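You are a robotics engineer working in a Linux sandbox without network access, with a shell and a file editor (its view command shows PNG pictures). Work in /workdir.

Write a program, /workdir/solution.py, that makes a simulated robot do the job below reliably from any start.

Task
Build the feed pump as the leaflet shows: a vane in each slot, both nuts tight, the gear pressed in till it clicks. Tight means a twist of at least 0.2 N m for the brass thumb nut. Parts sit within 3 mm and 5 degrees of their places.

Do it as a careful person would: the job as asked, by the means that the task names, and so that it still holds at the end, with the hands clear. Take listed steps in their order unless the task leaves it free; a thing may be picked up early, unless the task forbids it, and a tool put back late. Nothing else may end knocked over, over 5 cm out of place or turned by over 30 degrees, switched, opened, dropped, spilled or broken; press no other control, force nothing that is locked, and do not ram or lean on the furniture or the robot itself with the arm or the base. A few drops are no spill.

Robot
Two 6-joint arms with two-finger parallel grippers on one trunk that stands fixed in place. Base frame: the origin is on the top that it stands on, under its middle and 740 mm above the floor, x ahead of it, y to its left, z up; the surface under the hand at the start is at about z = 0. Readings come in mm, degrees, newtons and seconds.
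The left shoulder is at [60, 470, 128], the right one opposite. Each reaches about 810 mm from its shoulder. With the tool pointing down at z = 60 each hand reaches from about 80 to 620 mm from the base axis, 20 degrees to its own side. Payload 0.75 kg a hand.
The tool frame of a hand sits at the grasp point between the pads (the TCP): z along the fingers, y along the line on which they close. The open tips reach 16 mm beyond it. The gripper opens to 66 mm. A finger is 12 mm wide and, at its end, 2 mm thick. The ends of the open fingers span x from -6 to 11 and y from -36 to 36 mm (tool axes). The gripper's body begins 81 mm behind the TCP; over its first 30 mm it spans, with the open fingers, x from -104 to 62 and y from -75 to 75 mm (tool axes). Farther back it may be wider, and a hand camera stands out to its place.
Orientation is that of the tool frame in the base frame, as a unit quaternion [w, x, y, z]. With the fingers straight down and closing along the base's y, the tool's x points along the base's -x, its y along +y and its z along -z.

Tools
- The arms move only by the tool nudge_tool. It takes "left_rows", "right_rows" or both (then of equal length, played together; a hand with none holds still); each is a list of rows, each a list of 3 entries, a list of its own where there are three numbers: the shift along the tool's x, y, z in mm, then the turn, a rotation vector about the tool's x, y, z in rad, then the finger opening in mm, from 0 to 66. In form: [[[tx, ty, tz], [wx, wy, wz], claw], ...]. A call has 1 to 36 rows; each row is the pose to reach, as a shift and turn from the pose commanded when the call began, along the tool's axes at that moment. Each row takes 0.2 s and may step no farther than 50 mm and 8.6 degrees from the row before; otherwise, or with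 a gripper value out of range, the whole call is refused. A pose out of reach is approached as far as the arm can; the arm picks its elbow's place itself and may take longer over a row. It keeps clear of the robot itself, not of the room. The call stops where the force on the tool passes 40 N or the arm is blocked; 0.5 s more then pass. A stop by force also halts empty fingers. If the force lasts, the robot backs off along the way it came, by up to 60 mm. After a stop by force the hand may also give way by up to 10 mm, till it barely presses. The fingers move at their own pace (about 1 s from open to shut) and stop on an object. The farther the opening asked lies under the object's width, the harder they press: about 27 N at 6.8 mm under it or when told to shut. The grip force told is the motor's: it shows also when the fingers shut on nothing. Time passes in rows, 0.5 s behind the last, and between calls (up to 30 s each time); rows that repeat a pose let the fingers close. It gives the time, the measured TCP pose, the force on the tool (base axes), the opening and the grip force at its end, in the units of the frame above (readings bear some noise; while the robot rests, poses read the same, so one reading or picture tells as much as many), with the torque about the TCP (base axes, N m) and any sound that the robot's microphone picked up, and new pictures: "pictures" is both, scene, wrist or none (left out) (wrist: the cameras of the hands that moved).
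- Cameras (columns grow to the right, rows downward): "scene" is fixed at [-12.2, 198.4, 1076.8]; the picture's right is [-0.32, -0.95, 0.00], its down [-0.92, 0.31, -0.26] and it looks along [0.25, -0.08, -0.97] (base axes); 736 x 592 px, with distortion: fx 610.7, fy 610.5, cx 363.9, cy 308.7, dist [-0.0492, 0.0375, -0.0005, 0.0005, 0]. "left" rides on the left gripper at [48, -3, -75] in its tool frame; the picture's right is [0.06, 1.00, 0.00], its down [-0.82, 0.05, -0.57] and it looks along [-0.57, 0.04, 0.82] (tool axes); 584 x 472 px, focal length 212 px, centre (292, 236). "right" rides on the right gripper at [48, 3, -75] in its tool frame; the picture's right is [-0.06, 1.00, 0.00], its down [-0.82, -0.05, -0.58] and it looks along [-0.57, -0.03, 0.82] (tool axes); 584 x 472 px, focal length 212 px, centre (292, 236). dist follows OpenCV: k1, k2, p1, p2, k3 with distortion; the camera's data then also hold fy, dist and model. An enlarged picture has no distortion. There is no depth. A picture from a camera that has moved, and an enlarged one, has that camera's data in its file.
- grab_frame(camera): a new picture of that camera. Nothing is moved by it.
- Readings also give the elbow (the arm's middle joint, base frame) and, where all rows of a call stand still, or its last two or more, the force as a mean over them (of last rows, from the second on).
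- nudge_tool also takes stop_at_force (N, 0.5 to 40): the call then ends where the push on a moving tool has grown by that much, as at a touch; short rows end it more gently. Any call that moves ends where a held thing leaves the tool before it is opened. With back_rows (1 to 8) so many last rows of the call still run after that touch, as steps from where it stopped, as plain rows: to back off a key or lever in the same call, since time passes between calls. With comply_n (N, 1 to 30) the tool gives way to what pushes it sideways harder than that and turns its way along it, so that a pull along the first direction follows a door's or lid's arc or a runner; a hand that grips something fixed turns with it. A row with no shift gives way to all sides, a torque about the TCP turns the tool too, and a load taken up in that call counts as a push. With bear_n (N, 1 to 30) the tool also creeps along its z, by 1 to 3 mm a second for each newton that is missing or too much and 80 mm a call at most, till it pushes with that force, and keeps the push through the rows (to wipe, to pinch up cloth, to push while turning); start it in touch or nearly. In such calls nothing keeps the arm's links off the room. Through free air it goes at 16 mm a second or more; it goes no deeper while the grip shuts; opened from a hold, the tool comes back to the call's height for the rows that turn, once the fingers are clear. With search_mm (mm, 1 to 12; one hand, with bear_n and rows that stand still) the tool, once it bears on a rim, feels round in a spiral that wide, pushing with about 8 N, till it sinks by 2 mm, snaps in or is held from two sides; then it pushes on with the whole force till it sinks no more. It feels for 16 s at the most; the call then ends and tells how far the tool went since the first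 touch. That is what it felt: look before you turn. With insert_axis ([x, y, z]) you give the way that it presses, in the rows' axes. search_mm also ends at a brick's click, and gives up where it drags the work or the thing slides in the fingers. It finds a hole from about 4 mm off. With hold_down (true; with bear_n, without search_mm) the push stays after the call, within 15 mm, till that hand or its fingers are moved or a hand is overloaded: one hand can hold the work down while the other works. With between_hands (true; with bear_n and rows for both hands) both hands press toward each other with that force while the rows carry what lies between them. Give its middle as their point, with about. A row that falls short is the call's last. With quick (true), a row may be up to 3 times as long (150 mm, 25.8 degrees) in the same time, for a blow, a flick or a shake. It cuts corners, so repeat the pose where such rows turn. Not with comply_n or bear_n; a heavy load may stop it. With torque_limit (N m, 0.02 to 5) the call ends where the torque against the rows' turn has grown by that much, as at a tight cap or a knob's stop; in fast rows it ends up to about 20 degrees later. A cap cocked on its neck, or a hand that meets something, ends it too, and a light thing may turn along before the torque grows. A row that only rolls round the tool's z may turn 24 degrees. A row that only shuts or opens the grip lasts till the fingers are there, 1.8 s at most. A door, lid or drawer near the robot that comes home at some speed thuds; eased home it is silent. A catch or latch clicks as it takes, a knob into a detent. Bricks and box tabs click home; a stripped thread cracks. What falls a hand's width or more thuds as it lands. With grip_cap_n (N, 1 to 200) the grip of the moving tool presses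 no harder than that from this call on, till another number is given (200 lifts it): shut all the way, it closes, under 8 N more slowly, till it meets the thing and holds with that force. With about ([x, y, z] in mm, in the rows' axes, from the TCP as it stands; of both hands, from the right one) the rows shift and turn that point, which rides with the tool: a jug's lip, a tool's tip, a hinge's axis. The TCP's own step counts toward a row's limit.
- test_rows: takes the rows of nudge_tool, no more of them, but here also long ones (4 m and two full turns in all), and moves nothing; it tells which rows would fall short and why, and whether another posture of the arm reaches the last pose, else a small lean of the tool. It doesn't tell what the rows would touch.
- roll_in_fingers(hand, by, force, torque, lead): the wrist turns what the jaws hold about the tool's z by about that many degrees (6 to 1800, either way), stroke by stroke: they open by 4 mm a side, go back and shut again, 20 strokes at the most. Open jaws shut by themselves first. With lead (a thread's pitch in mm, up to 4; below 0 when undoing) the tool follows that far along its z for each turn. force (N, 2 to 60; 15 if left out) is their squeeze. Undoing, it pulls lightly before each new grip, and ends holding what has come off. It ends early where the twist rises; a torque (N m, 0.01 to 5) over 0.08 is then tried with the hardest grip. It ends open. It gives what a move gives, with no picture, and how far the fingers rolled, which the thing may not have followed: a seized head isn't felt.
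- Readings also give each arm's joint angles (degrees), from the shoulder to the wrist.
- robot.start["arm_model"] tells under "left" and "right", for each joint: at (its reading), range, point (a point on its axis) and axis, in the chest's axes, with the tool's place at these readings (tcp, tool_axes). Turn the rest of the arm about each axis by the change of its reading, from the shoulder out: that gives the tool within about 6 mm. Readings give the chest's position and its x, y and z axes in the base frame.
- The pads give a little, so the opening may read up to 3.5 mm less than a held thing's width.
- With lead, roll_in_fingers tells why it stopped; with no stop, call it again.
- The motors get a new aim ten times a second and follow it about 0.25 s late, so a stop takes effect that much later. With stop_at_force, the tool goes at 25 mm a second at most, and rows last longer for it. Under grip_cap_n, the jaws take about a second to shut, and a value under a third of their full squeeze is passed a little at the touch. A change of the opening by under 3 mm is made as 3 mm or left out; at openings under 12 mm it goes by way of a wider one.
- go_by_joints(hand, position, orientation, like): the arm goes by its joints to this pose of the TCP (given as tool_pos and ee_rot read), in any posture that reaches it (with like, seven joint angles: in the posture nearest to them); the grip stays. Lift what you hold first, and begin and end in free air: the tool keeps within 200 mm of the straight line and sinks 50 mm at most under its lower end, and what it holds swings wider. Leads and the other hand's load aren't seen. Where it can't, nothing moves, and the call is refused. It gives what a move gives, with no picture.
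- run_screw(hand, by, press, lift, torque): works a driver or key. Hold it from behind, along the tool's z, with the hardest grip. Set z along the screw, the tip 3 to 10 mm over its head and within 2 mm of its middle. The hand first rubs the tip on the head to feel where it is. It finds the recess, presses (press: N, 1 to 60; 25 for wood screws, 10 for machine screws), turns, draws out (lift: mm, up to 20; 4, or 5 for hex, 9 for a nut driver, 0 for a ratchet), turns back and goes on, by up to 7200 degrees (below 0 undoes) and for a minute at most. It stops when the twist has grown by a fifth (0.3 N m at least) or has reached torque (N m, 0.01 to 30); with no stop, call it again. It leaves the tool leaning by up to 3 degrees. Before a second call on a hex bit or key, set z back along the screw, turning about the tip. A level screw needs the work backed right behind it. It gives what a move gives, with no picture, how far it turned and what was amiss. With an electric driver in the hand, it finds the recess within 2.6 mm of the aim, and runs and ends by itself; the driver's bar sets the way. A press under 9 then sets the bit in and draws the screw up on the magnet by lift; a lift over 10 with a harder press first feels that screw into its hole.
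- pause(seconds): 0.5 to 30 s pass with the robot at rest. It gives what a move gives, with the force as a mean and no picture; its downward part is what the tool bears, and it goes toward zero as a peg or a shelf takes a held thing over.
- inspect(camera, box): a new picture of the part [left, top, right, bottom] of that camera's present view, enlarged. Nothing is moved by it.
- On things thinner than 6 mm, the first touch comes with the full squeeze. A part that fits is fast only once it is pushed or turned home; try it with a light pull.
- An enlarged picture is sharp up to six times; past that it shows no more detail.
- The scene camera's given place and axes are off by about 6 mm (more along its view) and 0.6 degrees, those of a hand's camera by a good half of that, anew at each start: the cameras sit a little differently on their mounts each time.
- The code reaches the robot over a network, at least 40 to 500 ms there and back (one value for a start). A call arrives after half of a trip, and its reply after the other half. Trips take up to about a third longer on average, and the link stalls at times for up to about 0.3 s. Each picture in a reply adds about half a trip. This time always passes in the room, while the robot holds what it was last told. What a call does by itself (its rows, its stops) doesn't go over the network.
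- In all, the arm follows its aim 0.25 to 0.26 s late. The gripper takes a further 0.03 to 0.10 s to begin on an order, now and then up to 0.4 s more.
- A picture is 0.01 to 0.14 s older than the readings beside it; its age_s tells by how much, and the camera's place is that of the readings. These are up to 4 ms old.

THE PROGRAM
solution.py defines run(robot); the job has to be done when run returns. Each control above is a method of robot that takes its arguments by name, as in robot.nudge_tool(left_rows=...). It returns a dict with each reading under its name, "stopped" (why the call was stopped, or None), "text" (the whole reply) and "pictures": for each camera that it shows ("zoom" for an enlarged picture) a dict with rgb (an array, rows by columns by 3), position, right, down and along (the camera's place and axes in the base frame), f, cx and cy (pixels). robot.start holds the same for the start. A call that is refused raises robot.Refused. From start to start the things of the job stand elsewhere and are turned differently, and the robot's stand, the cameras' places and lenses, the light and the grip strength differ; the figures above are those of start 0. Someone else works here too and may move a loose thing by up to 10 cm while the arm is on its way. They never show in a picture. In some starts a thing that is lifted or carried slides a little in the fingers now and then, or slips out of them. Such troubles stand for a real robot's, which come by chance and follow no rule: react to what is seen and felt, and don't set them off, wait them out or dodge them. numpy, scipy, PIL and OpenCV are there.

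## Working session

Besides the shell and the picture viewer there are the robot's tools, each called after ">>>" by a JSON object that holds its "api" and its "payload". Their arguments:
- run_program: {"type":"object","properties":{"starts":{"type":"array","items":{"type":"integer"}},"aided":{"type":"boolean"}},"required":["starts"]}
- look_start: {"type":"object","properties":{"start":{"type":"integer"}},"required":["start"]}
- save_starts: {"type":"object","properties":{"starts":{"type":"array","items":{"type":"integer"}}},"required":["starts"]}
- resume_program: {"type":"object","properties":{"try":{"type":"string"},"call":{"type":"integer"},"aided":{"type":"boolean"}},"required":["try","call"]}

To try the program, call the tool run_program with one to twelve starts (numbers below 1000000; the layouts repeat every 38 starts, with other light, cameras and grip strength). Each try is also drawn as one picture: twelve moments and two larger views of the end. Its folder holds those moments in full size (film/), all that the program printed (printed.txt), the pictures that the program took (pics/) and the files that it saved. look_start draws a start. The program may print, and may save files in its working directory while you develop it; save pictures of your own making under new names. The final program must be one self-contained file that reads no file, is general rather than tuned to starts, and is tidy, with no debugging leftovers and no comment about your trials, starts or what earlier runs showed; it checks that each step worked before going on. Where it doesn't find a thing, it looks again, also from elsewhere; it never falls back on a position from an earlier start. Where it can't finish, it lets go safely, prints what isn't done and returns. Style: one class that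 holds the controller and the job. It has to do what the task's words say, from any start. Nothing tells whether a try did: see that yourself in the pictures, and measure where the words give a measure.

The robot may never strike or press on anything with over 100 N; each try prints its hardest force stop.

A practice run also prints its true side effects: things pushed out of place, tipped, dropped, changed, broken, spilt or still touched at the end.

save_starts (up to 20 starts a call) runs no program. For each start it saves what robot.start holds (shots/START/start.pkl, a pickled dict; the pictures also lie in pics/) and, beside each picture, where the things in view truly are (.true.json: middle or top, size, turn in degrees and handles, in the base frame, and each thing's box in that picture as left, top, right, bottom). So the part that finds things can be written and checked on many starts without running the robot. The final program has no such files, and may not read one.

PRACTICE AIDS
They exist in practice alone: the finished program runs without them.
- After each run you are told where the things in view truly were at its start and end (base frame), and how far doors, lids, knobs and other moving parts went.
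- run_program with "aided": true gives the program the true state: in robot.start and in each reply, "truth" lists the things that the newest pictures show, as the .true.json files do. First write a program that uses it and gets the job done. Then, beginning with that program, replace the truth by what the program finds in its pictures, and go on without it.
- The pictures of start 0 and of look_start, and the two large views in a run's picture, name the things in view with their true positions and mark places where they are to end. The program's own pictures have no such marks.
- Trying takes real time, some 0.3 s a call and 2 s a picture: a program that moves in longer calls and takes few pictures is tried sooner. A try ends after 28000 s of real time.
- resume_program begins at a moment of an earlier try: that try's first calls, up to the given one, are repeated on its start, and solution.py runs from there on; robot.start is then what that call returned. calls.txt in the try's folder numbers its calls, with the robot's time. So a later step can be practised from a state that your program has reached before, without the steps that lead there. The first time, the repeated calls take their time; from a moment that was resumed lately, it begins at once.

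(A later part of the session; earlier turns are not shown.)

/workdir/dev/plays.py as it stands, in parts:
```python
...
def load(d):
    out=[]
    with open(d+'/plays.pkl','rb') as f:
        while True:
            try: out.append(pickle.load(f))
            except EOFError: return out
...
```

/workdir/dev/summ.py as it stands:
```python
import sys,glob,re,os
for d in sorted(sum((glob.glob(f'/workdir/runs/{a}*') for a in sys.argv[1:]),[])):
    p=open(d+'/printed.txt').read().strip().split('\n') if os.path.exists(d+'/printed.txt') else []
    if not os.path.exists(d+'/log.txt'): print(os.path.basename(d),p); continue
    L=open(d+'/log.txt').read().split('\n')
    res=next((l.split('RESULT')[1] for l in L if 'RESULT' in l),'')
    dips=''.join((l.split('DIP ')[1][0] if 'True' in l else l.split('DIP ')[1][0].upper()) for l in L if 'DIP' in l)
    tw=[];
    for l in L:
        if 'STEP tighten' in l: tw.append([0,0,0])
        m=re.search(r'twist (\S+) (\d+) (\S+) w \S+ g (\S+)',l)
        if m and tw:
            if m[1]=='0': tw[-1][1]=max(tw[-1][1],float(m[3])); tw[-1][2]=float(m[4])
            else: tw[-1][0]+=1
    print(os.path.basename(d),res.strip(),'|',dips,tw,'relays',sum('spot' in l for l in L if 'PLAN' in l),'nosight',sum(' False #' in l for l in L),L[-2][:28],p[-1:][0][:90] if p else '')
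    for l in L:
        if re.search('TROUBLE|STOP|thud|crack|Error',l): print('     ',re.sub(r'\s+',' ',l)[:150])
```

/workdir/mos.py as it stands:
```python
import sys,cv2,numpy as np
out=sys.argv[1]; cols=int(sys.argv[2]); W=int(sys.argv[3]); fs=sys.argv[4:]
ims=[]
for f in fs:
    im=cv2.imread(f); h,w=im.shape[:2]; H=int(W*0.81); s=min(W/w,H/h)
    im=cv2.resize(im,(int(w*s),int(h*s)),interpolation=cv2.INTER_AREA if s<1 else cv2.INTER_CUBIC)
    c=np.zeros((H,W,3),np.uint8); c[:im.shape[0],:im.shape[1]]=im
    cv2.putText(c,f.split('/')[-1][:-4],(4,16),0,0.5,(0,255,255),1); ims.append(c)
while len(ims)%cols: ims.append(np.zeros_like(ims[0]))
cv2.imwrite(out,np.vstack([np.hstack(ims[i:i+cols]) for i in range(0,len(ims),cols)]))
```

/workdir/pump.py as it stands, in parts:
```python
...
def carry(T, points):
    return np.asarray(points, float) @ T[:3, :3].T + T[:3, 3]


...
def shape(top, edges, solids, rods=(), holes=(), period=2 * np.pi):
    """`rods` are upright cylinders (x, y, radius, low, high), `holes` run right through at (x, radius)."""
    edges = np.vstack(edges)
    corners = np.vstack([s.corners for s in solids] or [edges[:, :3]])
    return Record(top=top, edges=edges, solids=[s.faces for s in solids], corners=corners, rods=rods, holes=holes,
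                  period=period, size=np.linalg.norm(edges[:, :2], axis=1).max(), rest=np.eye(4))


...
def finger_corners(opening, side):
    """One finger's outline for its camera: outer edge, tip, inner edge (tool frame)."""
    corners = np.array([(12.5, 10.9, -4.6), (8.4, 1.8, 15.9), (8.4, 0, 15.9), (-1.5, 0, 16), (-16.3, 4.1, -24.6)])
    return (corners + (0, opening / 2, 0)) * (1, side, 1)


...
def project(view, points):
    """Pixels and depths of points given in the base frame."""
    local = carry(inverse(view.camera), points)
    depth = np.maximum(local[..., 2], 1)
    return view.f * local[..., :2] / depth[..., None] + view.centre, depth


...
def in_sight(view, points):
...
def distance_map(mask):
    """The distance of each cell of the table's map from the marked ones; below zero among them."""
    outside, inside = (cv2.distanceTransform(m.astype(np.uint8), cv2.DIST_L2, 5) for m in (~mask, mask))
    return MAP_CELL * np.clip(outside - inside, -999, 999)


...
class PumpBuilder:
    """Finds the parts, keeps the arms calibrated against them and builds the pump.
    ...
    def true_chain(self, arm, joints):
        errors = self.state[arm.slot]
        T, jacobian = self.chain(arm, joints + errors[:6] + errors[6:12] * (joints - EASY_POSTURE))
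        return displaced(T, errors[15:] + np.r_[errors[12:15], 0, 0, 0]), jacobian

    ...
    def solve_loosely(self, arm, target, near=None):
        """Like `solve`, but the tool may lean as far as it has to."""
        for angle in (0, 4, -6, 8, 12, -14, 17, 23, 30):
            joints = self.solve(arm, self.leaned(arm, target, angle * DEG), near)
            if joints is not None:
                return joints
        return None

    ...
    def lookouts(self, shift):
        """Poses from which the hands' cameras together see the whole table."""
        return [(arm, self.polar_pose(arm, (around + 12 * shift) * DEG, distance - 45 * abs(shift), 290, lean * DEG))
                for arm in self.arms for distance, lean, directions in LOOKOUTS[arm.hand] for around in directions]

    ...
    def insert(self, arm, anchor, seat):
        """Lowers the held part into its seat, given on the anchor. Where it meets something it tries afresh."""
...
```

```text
         ~~~~~~~^^
  File "/workdir/pump.py", line 1849, in build
    self.work()
    ~~~~~~~~~^^
  File "/workdir/pump.py", line 1834, in work
    self.attempt(step, part)
    ~~~~~~~~~~~~^^^^^^^^^^^^
  File "/workdir/dev/dbg.py", line 109, in attempt
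    return super().attempt(wrapped_step,*d)
           ~~~~~~~~~~~~~~~^^^^^^^^^^^^^^^^^
  File "/workdir/pump.py", line 1818, in attempt
    step(*details)
    ~~~~^^^^^^^^^^
  File "/workdir/dev/dbg.py", line 107, in wrapped_step
    try: return step(*d)
                ~~~~^^^^
  File "/workdir/pump.py", line 1721, in fit_part
    self.pick(thing, plan.pick)
    ~~~~~~~~~^^^^^^^^^^^^^^^^^^
  File "/workdir/pump.py", line 1538, in pick
    self.sight_held(arm, GRASP_ERRORS, [0])
    ~~~~~~~~~~~~~~~^^^^^^^^^^^^^^^^^^^^^^^^
  File "/workdir/dev/dbg.py", line 66, in sight_held
    s.say('held',arm.held.kind,arm.grip is not g,draw(view,[f],'held'),'score','/'.join(f'{x[1].score:.2f}' for x in fs),'ref' if a else '','change',d6(difference(g,arm.grip)),'w',s.width(arm)); return ok
                                                                                                                                                                                                          ^^
NameError: name 'ok' is not defined. Did you mean: 'k'?

start 136: the program crashed; ended at 118 s after 68 calls; force stops 0; side effects: vp plate is still touched; picture: runs/039_start136/film.png
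truly, at the start (base frame, mm): feed pump block middle [361.0, 130.0, 41.0], turned 175.0 degrees; bronze wear plate middle [378.0, 253.0, 15.0], turned -82.0 degrees; pump liner middle [271.0, 314.0, 10.0], turned 11.0 degrees; pump rotor middle [331.0, 33.0, 20.0], turned -40.0 degrees; pump vane middle [212.0, -102.0, 10.0], turned 176.0 degrees; pump vane middle [211.0, 96.0, 10.0], turned 52.0 degrees; pump vane middle [233.0, -153.0, 10.0], turned -17.0 degrees; pump vane middle [229.0, 2.0, 10.0], turned 103.0 degrees; pump cover middle [113.0, -56.0, 5.0], turned -44.0 degrees; brass thumb nut middle [240.0, -35.0, 8.0], turned -80.0 degrees; brass thumb nut middle [331.0, -270.0, 8.0], turned 81.0 degrees; drive gear middle [196.0, -212.0, 21.0], turned 142.0 degrees; shaft rack middle [370.0, -150.0, 13.0], turned -90.0 degrees; plate rest middle [378.0, 253.0, 6.0], turned -82.0 degrees; vane rack middle [290.0, -150.0, 6.0], turned -90.0 degrees; leaflet middle [615.0, 38.0, 133.0], turned -102.0 degrees
truly, at the end (base frame, mm): feed pump block middle [361.0, 130.0, 41.0], turned 175.0 degrees; bronze wear plate middle [379.0, 253.0, 15.0], turned -83.0 degrees; pump liner middle [271.0, 314.0, 10.0], turned 11.0 degrees; pump rotor middle [331.0, 33.0, 20.0], turned -40.0 degrees; pump vane middle [212.0, -102.0, 10.0], turned 176.0 degrees; pump vane middle [211.0, 96.0, 10.0], turned 52.0 degrees; pump vane middle [233.0, -153.0, 10.0], turned -17.0 degrees; pump vane middle [229.0, 2.0, 10.0], turned 103.0 degrees; pump cover middle [113.0, -56.0, 5.0], turned -44.0 degrees; brass thumb nut middle [240.0, -35.0, 8.0], turned -80.0 degrees; brass thumb nut middle [331.0, -270.0, 8.0], turned 81.0 degrees; drive gear middle [196.0, -212.0,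 21.0], turned 142.0 degrees; plate rest middle [378.0, 253.0, 6.0], turned -83.0 degrees; scrap tray middle [275.0, -565.0, 13.0], turned -90.0 degrees; leaflet middle [615.0, 38.0, 133.0], turned -102.0 degrees; shaft rack middle [370.0, -150.0, 13.0], turned -90.0 degrees
Traceback (most recent call last):
  File "solution.py", line 5, in run
    try: b.build()
         ~~~~~~~^^
  File "/workdir/pump.py", line 1849, in build
    self.work()
    ~~~~~~~~~^^
  File "/workdir/pump.py", line 1834, in work
    self.attempt(step, part)
    ~~~~~~~~~~~~^^^^^^^^^^^^
  File "/workdir/dev/dbg.py", line 109, in attempt
    return super().attempt(wrapped_step,*d)
           ~~~~~~~~~~~~~~~^^^^^^^^^^^^^^^^^
  File "/workdir/pump.py", line 1818, in attempt
    step(*details)
    ~~~~^^^^^^^^^^
  File "/workdir/dev/dbg.py", line 107, in wrapped_step
    try: return step(*d)
                ~~~~^^^^
  File "/workdir/pump.py", line 1721, in fit_part
    self.pick(thing, plan.pick)
    ~~~~~~~~~^^^^^^^^^^^^^^^^^^
  File "/workdir/pump.py", line 1538, in pick
    self.sight_held(arm, GRASP_ERRORS, [0])
    ~~~~~~~~~~~~~~~^^^^^^^^^^^^^^^^^^^^^^^^
  File "/workdir/dev/dbg.py", line 66, in sight_held
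    s.say('held',arm.held.kind,arm.grip is not g,draw(view,[f],'held'),'score','/'.join(f'{x[1].score:.2f}' for x in fs),'ref' if a else '','change',d6(difference(g,arm.grip)),'w',s.width(arm)); return ok
                                                                                                                                                                                                          ^^
NameError: name 'ok' is not defined. Did you mean: 'k'?

start 138: the program crashed; ended at 264 s after 131 calls; force stops 0; side effects: vp plate is still touched; picture: runs/039_start138/film.png
truly, at the start (base frame, mm): feed pump block middle [335.0, 132.0, 41.0], turned 127.0 degrees; bronze wear plate middle [360.0, 294.0, 15.0], turned -109.0 degrees; pump liner middle [224.0, 363.0, 10.0], turned -121.0 degrees; pump rotor middle [166.0, -175.0, 20.0], turned 106.0 degrees; pump vane middle [341.0, 0.0, 10.0], turned 142.0 degrees; pump vane middle [214.0, 121.0, 10.0], turned -89.0 degrees; pump vane middle [296.0, 7.0, 10.0], turned 103.0 degrees; pump vane middle [434.0, -161.0, 10.0], turned 58.0 degrees; pump cover middle [151.0, 240.0, 5.0], turned -147.0 degrees; brass thumb nut middle [175.0, 11.0, 8.0], turned -43.0 degrees; brass thumb nut middle [552.0, -112.0, 8.0], turned 116.0 degrees; drive gear middle [116.0, -8.0, 21.0], turned 33.0 degrees; shaft rack middle [370.0, -100.0, 13.0], turned -90.0 degrees; vane rack middle [290.0, -100.0, 6.0], turned -90.0 degrees; plate rest middle [360.0, 294.0, 6.0], turned -109.0 degrees; leaflet middle [561.0, 198.0, 133.0], turned -93.0 degrees
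truly, at the end (base frame, mm): feed pump block middle [335.0, 132.0, 41.0], turned 127.0 degrees; bronze wear plate middle [360.0, 294.0, 15.0], turned -109.0 degrees; pump liner middle [224.0, 363.0, 10.0], turned -121.0 degrees; pump rotor middle [166.0, -175.0, 20.0], turned 106.0 degrees; pump vane middle [341.0, 0.0, 10.0], turned 142.0 degrees; pump vane middle [214.0, 121.0, 10.0], turned -89.0 degrees; pump vane middle [296.0, 7.0, 10.0], turned 103.0 degrees; pump vane middle [434.0, -161.0, 10.0], turned 58.0 degrees; pump cover middle [151.0, 240.0, 5.0], turned -147.0 degrees; brass thumb nut middle [175.0, 11.0, 8.0], turned -43.0 degrees; brass thumb nut middle [552.0, -112.0, 8.0], turned 116.0 degrees; drive gear middle [116.0, -8.0, 21.0], turned 33.0 degrees; plate rest middle [360.0, 294.0, 6.0], turned -109.0 degrees; leaflet middle [561.0, 198.0, 133.0], turned -93.0 degrees; scrap tray middle [275.0, -515.0, 13.0], turned -90.0 degrees; sooty nozzle middle [275.0, -700.0, 121.0], turned -90.0 degrees
Traceback (most recent call last):
  File "solution.py", line 5, in run
    try: b.build()
         ~~~~~~~^^
  File "/workdir/pump.py", line 1849, in build
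    self.work()
    ~~~~~~~~~^^
  File "/workdir/pump.py", line 1834, in work
    self.attempt(step, part)
    ~~~~~~~~~~~~^^^^^^^^^^^^
  File "/workdir/dev/dbg.py", line 109, in attempt
    return super().attempt(wrapped_step,*d)
           ~~~~~~~~~~~~~~~^^^^^^^^^^^^^^^^^
  File "/workdir/pump.py", line 1818, in attempt
    step(*details)
    ~~~~^^^^^^^^^^
  File "/workdir/dev/dbg.py", line 107, in wrapped_step
    try: return step(*d)
                ~~~~^^^^
  File "/workdir/pump.py", line 1721, in fit_part
    self.pick(thing, plan.pick)
    ~~~~~~~~~^^^^^^^^^^^^^^^^^^
  File "/workdir/pump.py", line 1538, in pick
    self.sight_held(arm, GRASP_ERRORS, [0])
    ~~~~~~~~~~~~~~~^^^^^^^^^^^^^^^^^^^^^^^^
  File "/workdir/dev/dbg.py", line 66, in sight_held
    s.say('held',arm.held.kind,arm.grip is not g,draw(view,[f],'held'),'score','/'.join(f'{x[1].score:.2f}' for x in fs),'ref' if a else '','change',d6(difference(g,arm.grip)),'w',s.width(arm)); return ok
                                                                                                                                                                                                          ^^
NameError: name 'ok' is not defined. Did you mean: 'k'?
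```

```bash
cd /workdir; sed -i "s/'w',s.width(arm)); return ok$/'w',s.width(arm))/" dev/dbg.py; cat > dev/names.py <<'E'
"""reports undefined globals and unused top-level names"""
import sys,symtable,builtins,re,importlib
sys.path[:0]=['/workdir','/workdir/dev']
for mod in sys.argv[1:]:
    m=importlib.import_module(mod); src=open(m.__file__).read()
    def walk(t):
        for s in t.get_symbols():
            if s.is_global() and s.is_referenced() and not hasattr(m,s.get_name()) and not hasattr(builtins,s.get_name()): print(mod,'UNDEFINED',t.get_name(),s.get_name())
            if mod=='pump' and t.get_type()=='function' and s.is_local() and not s.is_referenced() and not s.is_parameter() and s.get_name()!='_' and not any(c.lookup(s.get_name()).is_free() for c in t.get_children() if s.get_name() in c.get_identifiers()): print('unused local',t.get_name(),s.get_name())
        for c in t.get_children(): walk(c)
    walk(symtable.symtable(src,mod,'exec'))
    if mod=='pump':
        for n in set(re.findall(r'def (\w+)',src))|{k for k in vars(m) if k.isupper()}:
            if len(re.findall(r'\b'+n+r'\b',src))<2 and n not in('run','__init__'): print('unused',n)
        for n in set(re.findall(r'self\.(\w+)\(',src)):
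            if not hasattr(m.PumpBuilder,n): print('NO METHOD',n)
        for i,l in enumerate(src.split('\n')):
            if len(l)>120: print('long line',i+1,len(l))
E
python dev/names.py pump dbg; python dev/summ.py 039 | grep -v NameErr | cut -c1-150; grep -E "finds|ident|RESULT|STEP|TROUBLE" runs/039_start126/log.txt | cut -c1-200 | tail -22
```

```text
pump UNDEFINED top y
pump UNDEFINED top kind
pump UNDEFINED top form
pump UNDEFINED top slant
pump UNDEFINED top roll
pump UNDEFINED top values
unused local concealed x
unused local surroundings points
unused local gap_to local
unused local edge_maps xx
unused local edge_maps xy
unused local edge_maps yy
unused local read_table count
unused local blobs labels
unused local blobs sizes
unused local proposals allowed
unused local play back
unused local travel via
unused local sight view
unused local scan large
unused local identify spread
unused local free_spots nearest
unused local detour_plan spot
unused local seats handling
unused local seats anchor
unused local seats taken
unused local steps_left fasten
[65 t110 r95] finds r #55 []
[67 t114 r98] finds r #56 ['cover 0.44 a0.61']
[68 t114 r99]   ident cover -> None #57 ['plate 0.37', 'plate 0.37', 'liner 0.28', 'cover 0.40', 'cover 0.40'] seen 1.00 [ 381. -152.  -16.]
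[71 t124 r104] finds l #59 []
[73 t127 r106] finds l #61 []
[76 t135 r110] finds r #62 []
[78 t138 r112] finds r #63 ['cover 0.55 a1.00']
[79 t138 r112]   ident cover -> None #64 ['plate 0.20', 'plate 0.27', 'liner 0.27', 'cover 0.24', 'cover 0.21'] seen 1.00 [ 367. -178.  -13.]
[82 t146 r116] finds l #65 []
[84 t150 r118] finds l #66 []
[86 t153 r120] finds l #67 []
[89 t162 r124] finds r #68 []
[92 t172 r129] finds l #69 ['liner 0.68 a0.77']
[93 t172 r130]   ident liner -> liner #70 ['plate 0.55', 'plate 0.54', 'liner 0.69', 'cover 0.58', 'cover 0.57'] seen 0.96 [120. 126.   4.]
[96 t182 r134] finds r #71 []
[98 t186 r136] finds r #73 []
[101 t197 r141] finds l #74 ['cover 0.73 a0.96']
[102 t197 r142]   ident cover -> cover #75 ['plate 0.57', 'plate 0.57', 'liner 0.48', 'cover 0.77', 'cover 0.66'] seen 0.97 [270. 305.  10.]
[102 t197 r142] STEP fit_part plate
[104 t201 r144] finds l #76 ['plate 0.77 a0.97']
[105 t201 r145]   ident plate -> plate #77 ['plate 0.72', 'plate 0.60', 'liner 0.53', 'cover 0.65', 'cover 0.64'] seen 1.00 [403. 270.  14.]
[122 t238 r162] TROUBLE NameError("name 'ok' is not defined")
```

```bash
cd /workdir; for s in 126 138; do echo == $s; grep -vE "settle" runs/039_start$s/log.txt | cut -c1-190 | head -48; done
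```

```text
== 126
[1 t0 r1] mount left True [ 0.98  0.2  -0.63  0.09  0.15 -0.44]
[2 t0 r2] mount right True [-3.71  4.55  5.13 -0.09 -0.08  0.22]
[7 t11 r7] finds l #1 []
[7 t11 r8] finds l #2 ['vane~1 0.64 a0.79']
[8 t11 r9]   ident vane -> None #3 ['vane 0.00', 'vane 0.00', 'vane 0.00', 'vane~0 0.00', 'vane~0 0.00', 'vane~0 0.00', 'vane~1 0.01', 'vane~1 0.00', 'vane~1 0.00'] seen 1.00 [374. 313.  29.
[10 t16 r12] finds l #4 ['cover 0.80 a0.97']
[11 t16 r13]   ident cover -> liner #5 ['plate 0.53', 'plate 0.53', 'liner 0.56', 'cover 0.60', 'cover 0.53'] seen 1.00 [274. 305.  -4.]
[11 t16 r13]   enter liner True new [  0.     0.   -12.18  -1.63   1.89  -0.02]
[11 t16 r13] finds l #6 ['nut 0.70 a0.81', 'gear 0.44 a1.00']
[12 t16 r14]   ident nut -> nut #7 ['rotor 0.11', 'nut 0.62', 'gear 0.42'] seen 1.00 [304. 230.  18.]
[12 t16 r14]   enter nut True new [ 0.    0.   17.97 -0.39 -3.37 -0.01]
[13 t16 r15]   ident gear -> nut #8 ['rotor 0.10', 'nut 0.60', 'gear 0.44'] seen 1.00 [301. 233.  20.]
[13 t16 r15]   enter nut True old [-3.26  6.34 19.69  0.68 -2.97 -0.  ]
[15 t21 r19] finds l #9 []
[15 t21 r20] finds l #10 ['nut 0.72 a0.96', 'nut 0.52 a0.45']
[16 t21 r21]   ident nut -> None #11 ['rotor 0.13', 'nut 0.18', 'gear 0.47'] seen 1.00 [301. 208.   5.]
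[17 t21 r21]   ident nut -> None #12 ['rotor 0.09', 'nut 0.28', 'gear 0.17'] seen 1.00 [ 90. 120.  15.]
[19 t26 r25] finds l #13 ['cover 0.56 a0.96']
[20 t26 r27]   ident cover -> liner #14 ['plate 0.49', 'plate 0.49', 'liner 0.64', 'cover 0.53', 'cover 0.53'] seen 0.71 [138. 122.   9.]
[20 t26 r27]   enter liner False old None
[20 t26 r28] finds l #15 ['vane 0.91 a0.99', 'vane~0 0.86 a0.98', 'vane~1 0.72 a0.95']
[21 t26 r30]   ident vane -> vane #16 ['vane 0.90', 'vane 0.22', 'vane 0.09', 'vane~0 0.33', 'vane~0 0.29', 'vane~0 0.18', 'vane~1 0.36', 'vane~1 0.32', 'vane~1 0.30'] seen 1.00 [237.   8.  
[21 t26 r30]   enter vane True new [ 0.    0.   23.23 -2.02 -3.85 -0.06]
[22 t26 r31]   ident vane -> vane #17 ['vane 0.52', 'vane 0.84', 'vane 0.84', 'vane~0 0.69', 'vane~0 0.67', 'vane~0 0.49', 'vane~1 0.18', 'vane~1 0.39', 'vane~1 0.01'] seen 0.80 [402. -50.  
[22 t26 r31]   enter vane True new [ 0.    0.   13.78 -1.6  -2.67  0.  ]
[23 t26 r32]   ident vane -> vane~0 #18 ['vane 0.26', 'vane 0.26', 'vane 0.65', 'vane~0 0.30', 'vane~0 0.73', 'vane~0 0.72', 'vane~1 0.14', 'vane~1 0.39', 'vane~1 0.01'] seen 0.85 [415. -57.
[23 t26 r32]   enter vane False old None
[25 t32 r37] finds l #19 ['block 0.73 a0.83', 'plate 0.57 a1.00']
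[26 t32 r38]   ident block -> block #20 ['block 0.70'] seen 1.00 [301.  23.   3.]
[26 t32 r38]   enter block True new [ 0.    0.    3.04 -0.01 -1.17  0.  ]
[27 t32 r39]   ident plate -> plate #21 ['plate 0.73', 'plate 0.62', 'liner 0.45', 'cover 0.62', 'cover 0.60'] seen 0.99 [403. 263.  16.]
[27 t32 r39]   enter plate True new [ 0.    0.    4.01  0.13 -0.63  0.  ]
[27 t32 r40] finds l #22 ['vane 0.93 a0.99', 'vane 0.79 a0.94', 'vane~1 0.51 a1.00']
[28 t32 r42]   ident vane -> vane #23 ['vane 0.92', 'vane 0.32', 'vane 0.07', 'vane~0 0.36', 'vane~0 0.29', 'vane~0 0.23', 'vane~1 0.36', 'vane~1 0.38', 'vane~1 0.16'] seen 1.00 [418.  49.  
[28 t32 r42]   enter vane True new [ 0.    0.    5.03 -0.98 -1.29 -0.01]
[29 t32 r43]   ident vane -> vane #24 ['vane 0.75', 'vane 0.19', 'vane 0.01', 'vane~0 0.29', 'vane~0 0.27', 'vane~0 0.07', 'vane~1 0.13', 'vane~1 0.13', 'vane~1 0.06'] seen 1.00 [344. 121.  
[29 t32 r43]   enter vane True new [ 0.    0.   -3.13  0.79  0.84 -0.01]
[30 t32 r44]   ident vane -> vane #25 ['vane 0.75', 'vane 0.21', 'vane 0.01', 'vane~0 0.28', 'vane~0 0.27', 'vane~0 0.08', 'vane~1 0.17', 'vane~1 0.14', 'vane~1 0.06'] seen 1.00 [345. 121.  
[30 t32 r44]   enter vane True old [ 0.15 -0.43 -3.58  0.77  0.7   0.14]
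[32 t38 r47] finds l #26 []
[32 t38 r47] finds l #27 []
[34 t42 r50] finds l #28 []
[34 t42 r50] finds l #29 []
[37 t48 r54] finds r #30 []
[37 t48 r54] finds r #31 ['nut 0.72 a1.00', 'gear 0.48 a0.78']
[38 t48 r55]   ident nut -> nut #32 ['rotor 0.11', 'nut 0.68', 'gear 0.43'] seen 1.00 [ 359. -299.   -4.]
[38 t48 r55]   enter nut True new [ 0.    0.   -3.91 -2.31  1.13  0.02]
[39 t48 r56]   ident gear -> None #33 ['rotor 0.27', 'nut 0.14', 'gear 0.22'] seen 1.00 [ 190. -203.   -1.]
== 138
[1 t0 r1] mount left True [ 2.64  1.15 -0.21 -0.06  0.17  0.02]
[2 t0 r2] mount right True [ 0.5  -1.87  0.57  0.03  0.05  0.34]
[7 t11 r8] finds l #1 ['liner 0.67 a0.69']
[8 t11 r9]   ident liner -> liner #2 ['plate 0.52', 'plate 0.52', 'liner 0.68', 'cover 0.54', 'cover 0.53'] seen 0.95 [219. 355.   1.]
[8 t11 r9]   enter liner True new [ 0.    0.    1.2  -1.22  2.93 -0.04]
[8 t11 r9] finds l #3 ['vane~0 0.60 a0.47']
[9 t11 r11]   ident vane -> None #4 ['vane 0.02', 'vane 0.01', 'vane 0.01', 'vane~0 0.02', 'vane~0 0.01', 'vane~0 0.03', 'vane~1 0.00', 'vane~1 0.00', 'vane~1 0.01'] seen 1.00 [357. 326.   5
[11 t16 r14] sight l liner True #5 score 0.68 seen 1.00 inn [-2.71 -2.49  3.74  1.13 -1.54  0.3 ] at [230.2 362.1   0.   59.4]
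[11 t16 r16] finds l #6 ['cover 0.74 a0.99']
[12 t16 r17]   ident cover -> cover #7 ['plate 0.53', 'plate 0.54', 'liner 0.56', 'cover 0.76', 'cover 0.67'] seen 1.00 [157. 238.   2.]
[12 t16 r17]   enter cover True new [ 0.    0.    1.79 -0.29  0.27  0.  ]
[12 t16 r18] finds l #8 ['vane 0.93 a1.00', 'vane~0 0.44 a0.96', 'vane~1 0.47 a0.83']
[13 t16 r20]   ident vane -> vane~0 #9 ['vane 0.25', 'vane 0.64', 'vane 0.02', 'vane~0 0.60', 'vane~0 0.66', 'vane~0 0.01', 'vane~1 0.01', 'vane~1 0.69', 'vane~1 0.00'] seen 0.82 [223. 107. 
[13 t16 r20]   enter vane True new [ 0.05 -0.    1.63  0.04  0.52  0.  ]
[14 t16 r21]   ident vane -> vane~1 #10 ['vane 0.25', 'vane 0.49', 'vane 0.22', 'vane~0 0.45', 'vane~0 0.30', 'vane~0 0.01', 'vane~1 0.00', 'vane~1 0.68', 'vane~1 0.00'] seen 0.60 [227. 104.
[14 t16 r21]   enter vane False old None
[15 t16 r23]   ident vane -> None #11 ['vane 0.19', 'vane 0.24', 'vane 0.17', 'vane~0 0.07', 'vane~0 0.18', 'vane~0 0.03', 'vane~1 0.34', 'vane~1 0.25', 'vane~1 0.28'] seen 1.00 [307. 181.  
[17 t22 r26] sight l cover True #12 score 0.80 seen 1.00 inn [-1.61 -0.87  1.64 -2.04 -2.55  0.23] at [ 156.5  239.     0.  -147.5]
[17 t22 r27] finds l #13 []
[17 t22 r27] finds l #14 ['vane~1 0.51 a0.45']
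[18 t22 r28]   ident vane -> None #15 ['vane 0.11', 'vane 0.19', 'vane 0.16', 'vane~0 0.13', 'vane~0 0.24', 'vane~0 0.14', 'vane~1 0.28', 'vane~1 0.25', 'vane~1 0.18'] seen 1.00 [310. 181.  
[20 t27 r32] finds l #16 ['rotor 0.47 a0.95']
[21 t27 r32]   ident rotor -> gear #17 ['rotor 0.16', 'nut 0.19', 'gear 0.65'] seen 1.00 [121.  -6.   9.]
[21 t27 r32]   enter gear True new [ 0.    0.    9.21 -0.37  0.46  0.  ]
[21 t27 r34] finds l #18 ['nut 0.74 a1.00', 'vane 0.80 a1.00', 'vane 0.74 a1.00', 'vane~0 0.54 a1.00', 'vane~1 0.50 a1.00']
[22 t27 r35]   ident nut -> nut #19 ['rotor 0.08', 'nut 0.70', 'gear 0.25'] seen 1.00 [180.  15.  -0.]
[22 t27 r35]   enter nut True new [ 0.    0.   -0.08 -0.33 -0.17 -0.  ]
[23 t27 r36]   ident vane -> vane #20 ['vane 0.86', 'vane 0.59', 'vane 0.15', 'vane~0 0.51', 'vane~0 0.36', 'vane~0 0.26', 'vane~1 0.15', 'vane~1 0.01', 'vane~1 0.13'] seen 1.00 [345.   4.  
[23 t27 r36]   enter vane True new [ 0.    0.    1.45 -0.56 -0.76  0.  ]
[24 t27 r38]   ident vane -> vane #21 ['vane 0.79', 'vane 0.38', 'vane 0.11', 'vane~0 0.29', 'vane~0 0.30', 'vane~0 0.16', 'vane~1 0.31', 'vane~1 0.31', 'vane~1 0.18'] seen 1.00 [302.  10.  
[24 t27 r38]   enter vane True new [ 0.    0.   -1.58  0.19 -0.07 -0.  ]
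[25 t27 r39]   ident vane -> vane #22 ['vane 0.76', 'vane 0.21', 'vane 0.20', 'vane~0 0.27', 'vane~0 0.27', 'vane~0 0.14', 'vane~1 0.20', 'vane~1 0.21', 'vane~1 0.15'] seen 1.00 [217. 124.  
[25 t27 r39]   enter vane False old None
[26 t27 r40]   ident vane -> vane #23 ['vane 0.83', 'vane 0.59', 'vane 0.15', 'vane~0 0.50', 'vane~0 0.50', 'vane~0 0.37', 'vane~1 0.13', 'vane~1 0.01', 'vane~1 0.01'] seen 1.00 [345.   4.  
[26 t27 r40]   enter vane True old [-0.57  0.18  1.26 -0.58 -0.74  0.06]
[28 t33 r43] finds l #24 ['block 0.65 a0.97', 'block 0.51 a0.43']
[29 t33 r44]   ident block -> block #25 ['block 0.75'] seen 1.00 [338. 135.  -1.]
[29 t33 r44]   enter block True new [ 0.    0.   -0.87  0.23  0.3   0.  ]
[30 t33 r45]   ident block -> None #26 ['block 0.35'] seen 1.00 [511.  95. -17.]
[30 t33 r45] finds l #27 []
[32 t38 r48] finds l #28 []
[32 t38 r48] finds l #29 []
[34 t42 r51] finds l #30 []
[34 t42 r51] finds l #31 []
[37 t49 r55] finds r #32 []
[37 t49 r55] finds r #33 ['nut 0.45 a0.71']
[38 t49 r56]   ident nut -> None #34 ['rotor 0.15', 'nut 0.23', 'gear 0.18'] seen 1.00 [ 266. -159.  -14.]
[40 t53 r59] finds r #35 ['rotor 0.75 a0.90']
```

```bash
cd /workdir; python mos.py /tmp/m.png 2 640 runs/039_start126/f004_scan.jpg runs/039_start126/f005_id.jpg runs/039_start138/f008_scan.jpg runs/039_start138/f009_id.jpg; grep -vE "settle" runs/039_start138/log.txt | cut -c1-170 | sed -n 49,110p | grep -E "RESULT|STEP|ident|enter|PLAN|TROUB"
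```

```text
[41 t53 r60]   ident rotor -> rotor #36 ['rotor 0.84', 'nut 0.35', 'gear 0.20'] seen 1.00 [ 160. -182.   -2.]
[41 t53 r60]   enter rotor True new [ 0.    0.   -2.22 -0.85 -0.14  0.  ]
[44 t57 r64]   ident vane -> vane #40 ['vane 0.86', 'vane 0.86', 'vane 0.34', 'vane~0 0.63', 'vane~0 0.32', 'vane~0 0.29', 'vane~1 0.29', 'vane~1 0.25', 'vane~1 0.00'] se
[44 t57 r64]   enter vane True new [0.   0.   3.26 1.14 0.77 0.01]
[45 t57 r65]   ident vane -> vane #41 ['vane 0.88', 'vane 0.29', 'vane 0.06', 'vane~0 0.29', 'vane~0 0.25', 'vane~0 0.32', 'vane~1 0.37', 'vane~1 0.19', 'vane~1 0.11'] se
[45 t57 r65]   enter vane True old [-4.95 -2.76  0.89 -0.34 -0.5   1.88]
[46 t57 r66]   ident vane -> vane #42 ['vane 0.84', 'vane 0.84', 'vane 0.31', 'vane~0 0.28', 'vane~0 0.26', 'vane~0 0.30', 'vane~1 0.21', 'vane~1 0.38', 'vane~1 0.09'] se
[46 t57 r66]   enter vane True old [ 0.16  1.65  0.2   0.21 -0.44 -0.68]
[50 t66 r72] RESULT layout 24 err 6.0 7.7 MISS plate [360.0, 294.0, 15.0] 999; MISS vane [434.0, -161.0, 10.0] 185; MISS nut [552.0, -112.0, 8.0] 390
[50 t66 r72] STEP fit_part plate
[54 t75 r79]   ident nut -> None #49 ['rotor 0.20', 'rotor~0 0.28', 'rotor~1 0.22', 'rotor~2 0.13', 'nut 0.23', 'nut~0 0.30', 'nut~1 0.24', 'nut~2 0.22', 'gear 0.17', 'ge
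[58 t88 r86]   ident nut -> None #52 ['rotor 0.18', 'rotor~0 0.21', 'rotor~1 0.21', 'rotor~2 0.11', 'nut 0.18', 'nut~0 0.27', 'nut~1 0.28', 'nut~2 0.17', 'gear 0.17', 'ge
[62 t100 r94]   ident nut -> None #56 ['rotor 0.08', 'rotor~0 0.20', 'rotor~1 0.29', 'rotor~2 0.22', 'nut 0.11', 'nut~0 0.18', 'nut~1 0.45', 'nut~2 0.15', 'gear 0.18', 'g
[63 t100 r96]   ident nut -> None #57 ['rotor 0.12', 'rotor~0 0.08', 'rotor~1 0.14', 'rotor~2 0.09', 'nut 0.12', 'nut~0 0.09', 'nut~1 0.15', 'nut~2 0.08', 'gear 0.08', 'g
[69 t117 r106]   ident nut -> nut~1 #63 ['rotor 0.16', 'rotor~0 0.13', 'rotor~1 0.47', 'rotor~2 0.11', 'nut 0.09', 'nut~0 0.21', 'nut~1 0.65', 'nut~2 0.11', 'gear 0.15', 
[69 t117 r106]   enter nut True new [ 0.49  0.01 12.32 -0.05  2.29  0.  ]
[70 t117 r107]   ident nut -> nut~1 #64 ['rotor 0.13', 'rotor~0 0.12', 'rotor~1 0.60', 'rotor~2 0.14', 'nut 0.13', 'nut~0 0.16', 'nut~1 0.66', 'nut~2 0.14', 'gear 0.13', 
[70 t117 r107]   enter nut False old None
[71 t117 r108]   ident nut -> nut~1 #65 ['rotor 0.16', 'rotor~0 0.14', 'rotor~1 0.64', 'rotor~2 0.11', 'nut 0.15', 'nut~0 0.20', 'nut~1 0.65', 'nut~2 0.12', 'gear 0.14', 
[71 t117 r108]   enter nut False old None
[103 t202 r149]   ident liner -> liner #82 ['plate 0.46', 'plate 0.45', 'liner 0.73', 'cover 0.49', 'cover 0.49'] seen 1.00 [230. 362.   2.]
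[103 t202 r149]   enter liner True new [ 0.    0.    2.06 -0.39 -0.05  0.  ]
[104 t202 r149]   ident cover -> cover #83 ['plate 0.54', 'plate 0.54', 'liner 0.44', 'cover 0.78', 'cover 0.68'] seen 1.00 [156. 238.   2.]
[104 t202 r149]   enter cover True new [0.   0.   1.62 0.9  0.56 0.  ]
```

View /tmp/m.png

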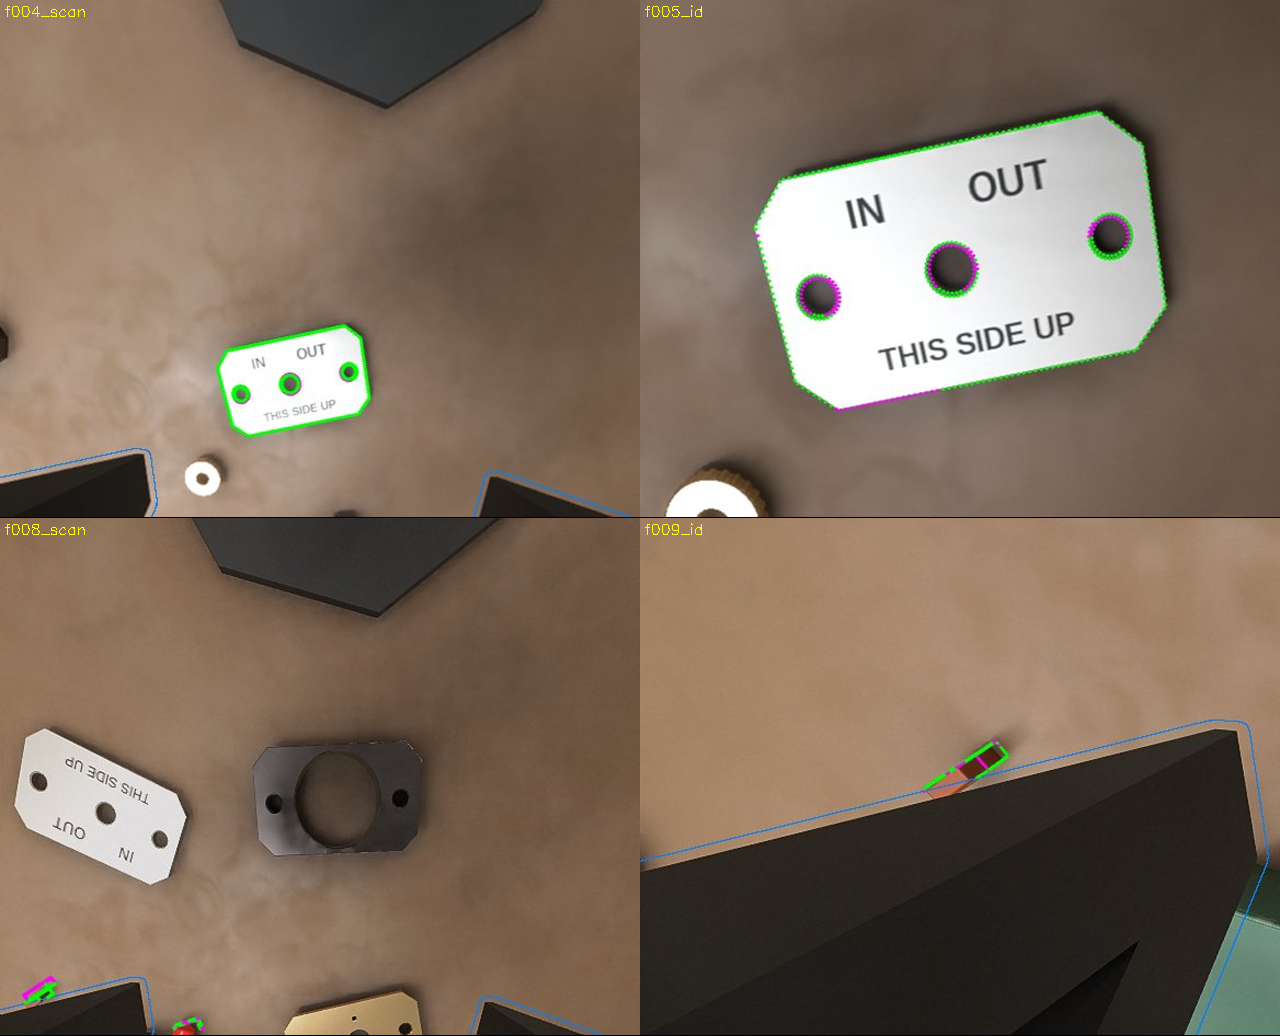

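```bash
cd /workdir; d=runs/039_start138; python mos.py /tmp/m.png 3 500 $d/f024_scan.jpg $d/f028_scan.jpg $d/f030_scan.jpg $d/f063_id.jpg $d/f06[12]_scan.jpg; grep -E "finds|ident" $d/log.txt | sed -n '48,200p' | grep -v "\[\]" | cut -c1-130 | tail -12
```

```text
[61 t100 r93] finds l #55 ['nut~1 0.52 a0.62', 'nut~1 0.46 a0.42']
[62 t100 r94]   ident nut -> None #56 ['rotor 0.08', 'rotor~0 0.20', 'rotor~1 0.29', 'rotor~2 0.22', 'nut 0.11', 'nut~0 0.18', 'nu
[63 t100 r96]   ident nut -> None #57 ['rotor 0.12', 'rotor~0 0.08', 'rotor~1 0.14', 'rotor~2 0.09', 'nut 0.12', 'nut~0 0.09', 'nu
[68 t117 r104] finds r #62 ['nut~1 0.77 a0.54', 'nut~1 0.73 a0.41', 'nut~1 0.56 a0.37']
[69 t117 r106]   ident nut -> nut~1 #63 ['rotor 0.16', 'rotor~0 0.13', 'rotor~1 0.47', 'rotor~2 0.11', 'nut 0.09', 'nut~0 0.21', '
[70 t117 r107]   ident nut -> nut~1 #64 ['rotor 0.13', 'rotor~0 0.12', 'rotor~1 0.60', 'rotor~2 0.14', 'nut 0.13', 'nut~0 0.16', '
[71 t117 r108]   ident nut -> nut~1 #65 ['rotor 0.16', 'rotor~0 0.14', 'rotor~1 0.64', 'rotor~2 0.11', 'nut 0.15', 'nut~0 0.20', '
[102 t202 r148] finds l #81 ['liner 0.74 a0.98', 'cover 0.69 a1.00']
[103 t202 r149]   ident liner -> liner #82 ['plate 0.46', 'plate 0.45', 'liner 0.73', 'cover 0.49', 'cover 0.49'] seen 1.00 [230. 
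[104 t202 r149]   ident cover -> cover #83 ['plate 0.54', 'plate 0.54', 'liner 0.44', 'cover 0.78', 'cover 0.68'] seen 1.00 [156. 
[110 t220 r157] finds l #87 ['plate 0.74 a0.98']
[111 t220 r158]   ident plate -> plate #88 ['plate 0.85', 'plate 0.70', 'liner 0.63', 'cover 0.76', 'cover 0.76'] seen 1.00 [365. 
```

View /tmp/m.png

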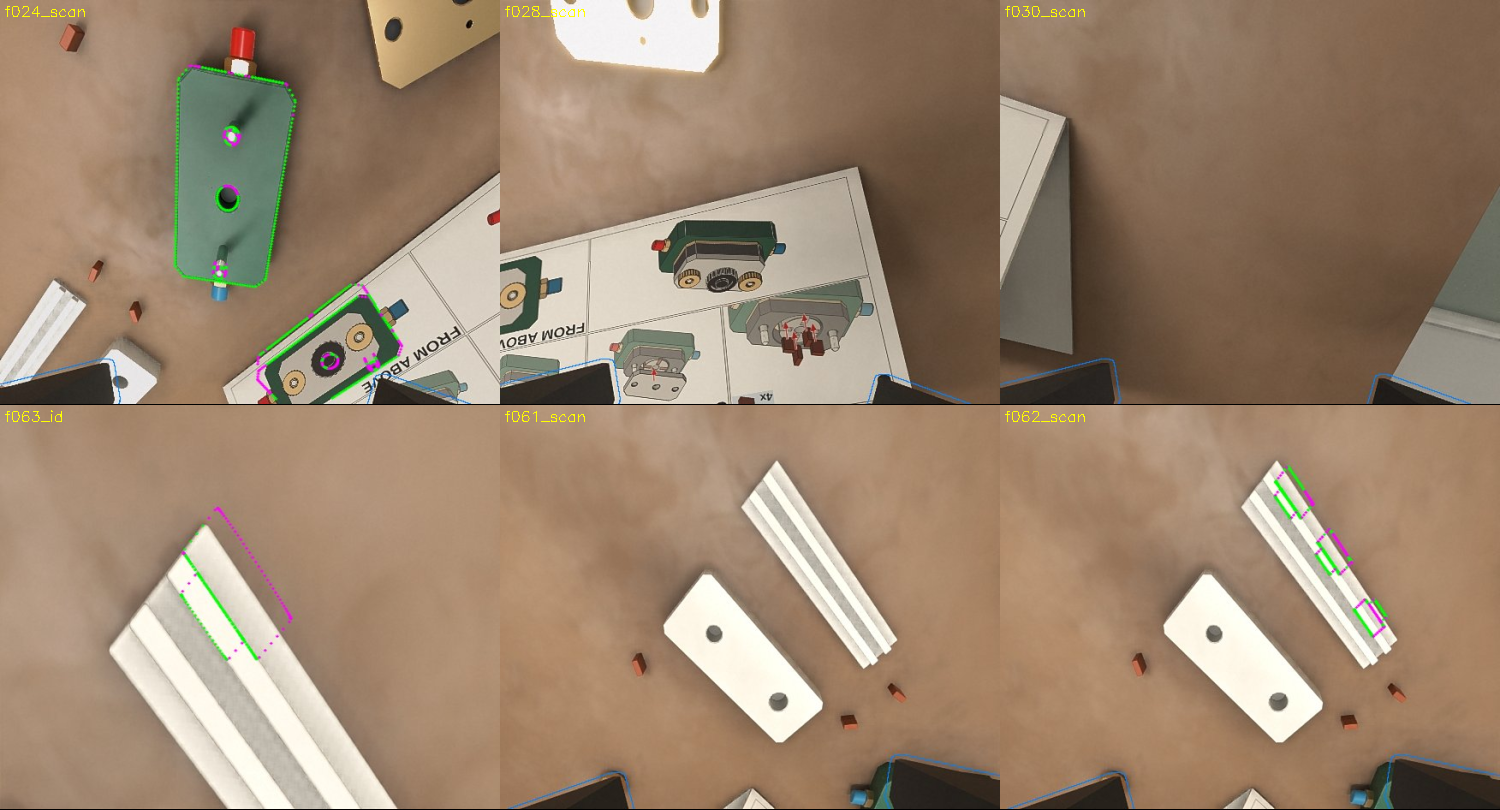

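```bash
cd /workdir; cat > dev/t_cover.py <<'E'
import sys,json,glob; sys.path.insert(0,'/workdir/dev'); from dbg import *
st=pickle.load(open('/workdir/shots/0/start.pkl','rb')); b=PumpBuilder(Record(start=st))
P=collections=[]
for n in range(38):
    tr={}
    for f in glob.glob(f'/workdir/shots/{n}/pics/*.true.json'):
        for t in json.load(open(f))['things']:
            if t['name'] in KIND: tr[tuple(t['centre'])]=KIND[t['name']]
    P+=[(c,k) for c,k in tr.items()]
def view_at(arm,T):
    j=b.solve_loosely(arm,T)
    if j is None: return None
    T=b.true_chain(arm,j)[0]; box=np.array(pump.SURVEY_BOX,float); z=584/(box[2]-box[0])
    v=Record(camera=T@arm.mount,f=arm.focal*z,centre=(np.array([292,236])-box[:2])*z,free=np.ones((472,584),np.uint8),occluders=[])
    for side in (-1,1):
        corners=project(v,carry(T,finger_corners(66,side)))[0]
        ends=[corners[k]+40*(corners[k]-corners[near]) for k,near in ((4,3),(0,1))]
        w=np.rint(np.vstack([corners,ends])).astype(np.int32); cv2.fillPoly(v.free,[w],0); cv2.polylines(v.free,[w],True,0,int(4+v.f/80))
    return v
def cover(stations):
    out=[np.zeros(MAP.shape[:2],int) for _ in range(2)]
    for arm,T in stations:
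        v=view_at(arm,T)
        if v is None: print('out of reach',arm.hand,T[:3,3]); continue
        m=in_sight(v,(MAP+(0,0,15)).reshape(-1,3)).reshape(MAP.shape[:2])
        d=distance_map(~m); out[0]+=d>32; out[1]+=d>58
    return out
def picture(cs,name):
    ims=[]
    for c,large in cs:
        im=np.array([(255,255,255),(170,220,170),(110,190,110),(60,150,60)],np.uint8)[np.minimum(c,3)]; im=cv2.resize(im,None,fx=2,fy=2,interpolation=0); bad=0
        for p,k in P:
            if (SHAPES[k].size>50)==large:
                u=(np.array(p[:2])-MAP[0,0,:2])/MAP_CELL; ok=c[int(u[1]),int(u[0])]>0; bad+=not ok
                cv2.circle(im,(int(u[0]*2),int(u[1]*2)),2 if ok else 3,(0,0,0) if ok else (0,0,255),-1)
        ims.append(np.rot90(im[::-1],1)[100:,60:-60]); print('large' if large else 'small','uncovered',bad)
    cv2.imwrite(name,np.vstack([np.hstack(ims[i:i+2]) for i in range(0,len(ims),2)]))
if __name__=='__main__':
    a=cover(b.lookouts(0)); c=cover(b.lookouts(1)+b.lookouts(-1))
    picture([(a[0],False),(a[1],True),(c[0],False),(c[1],True)],'/tmp/m.png')
E
python dev/t_cover.py
```

```text
small uncovered 49
large uncovered 54
small uncovered 51
large uncovered 49
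```

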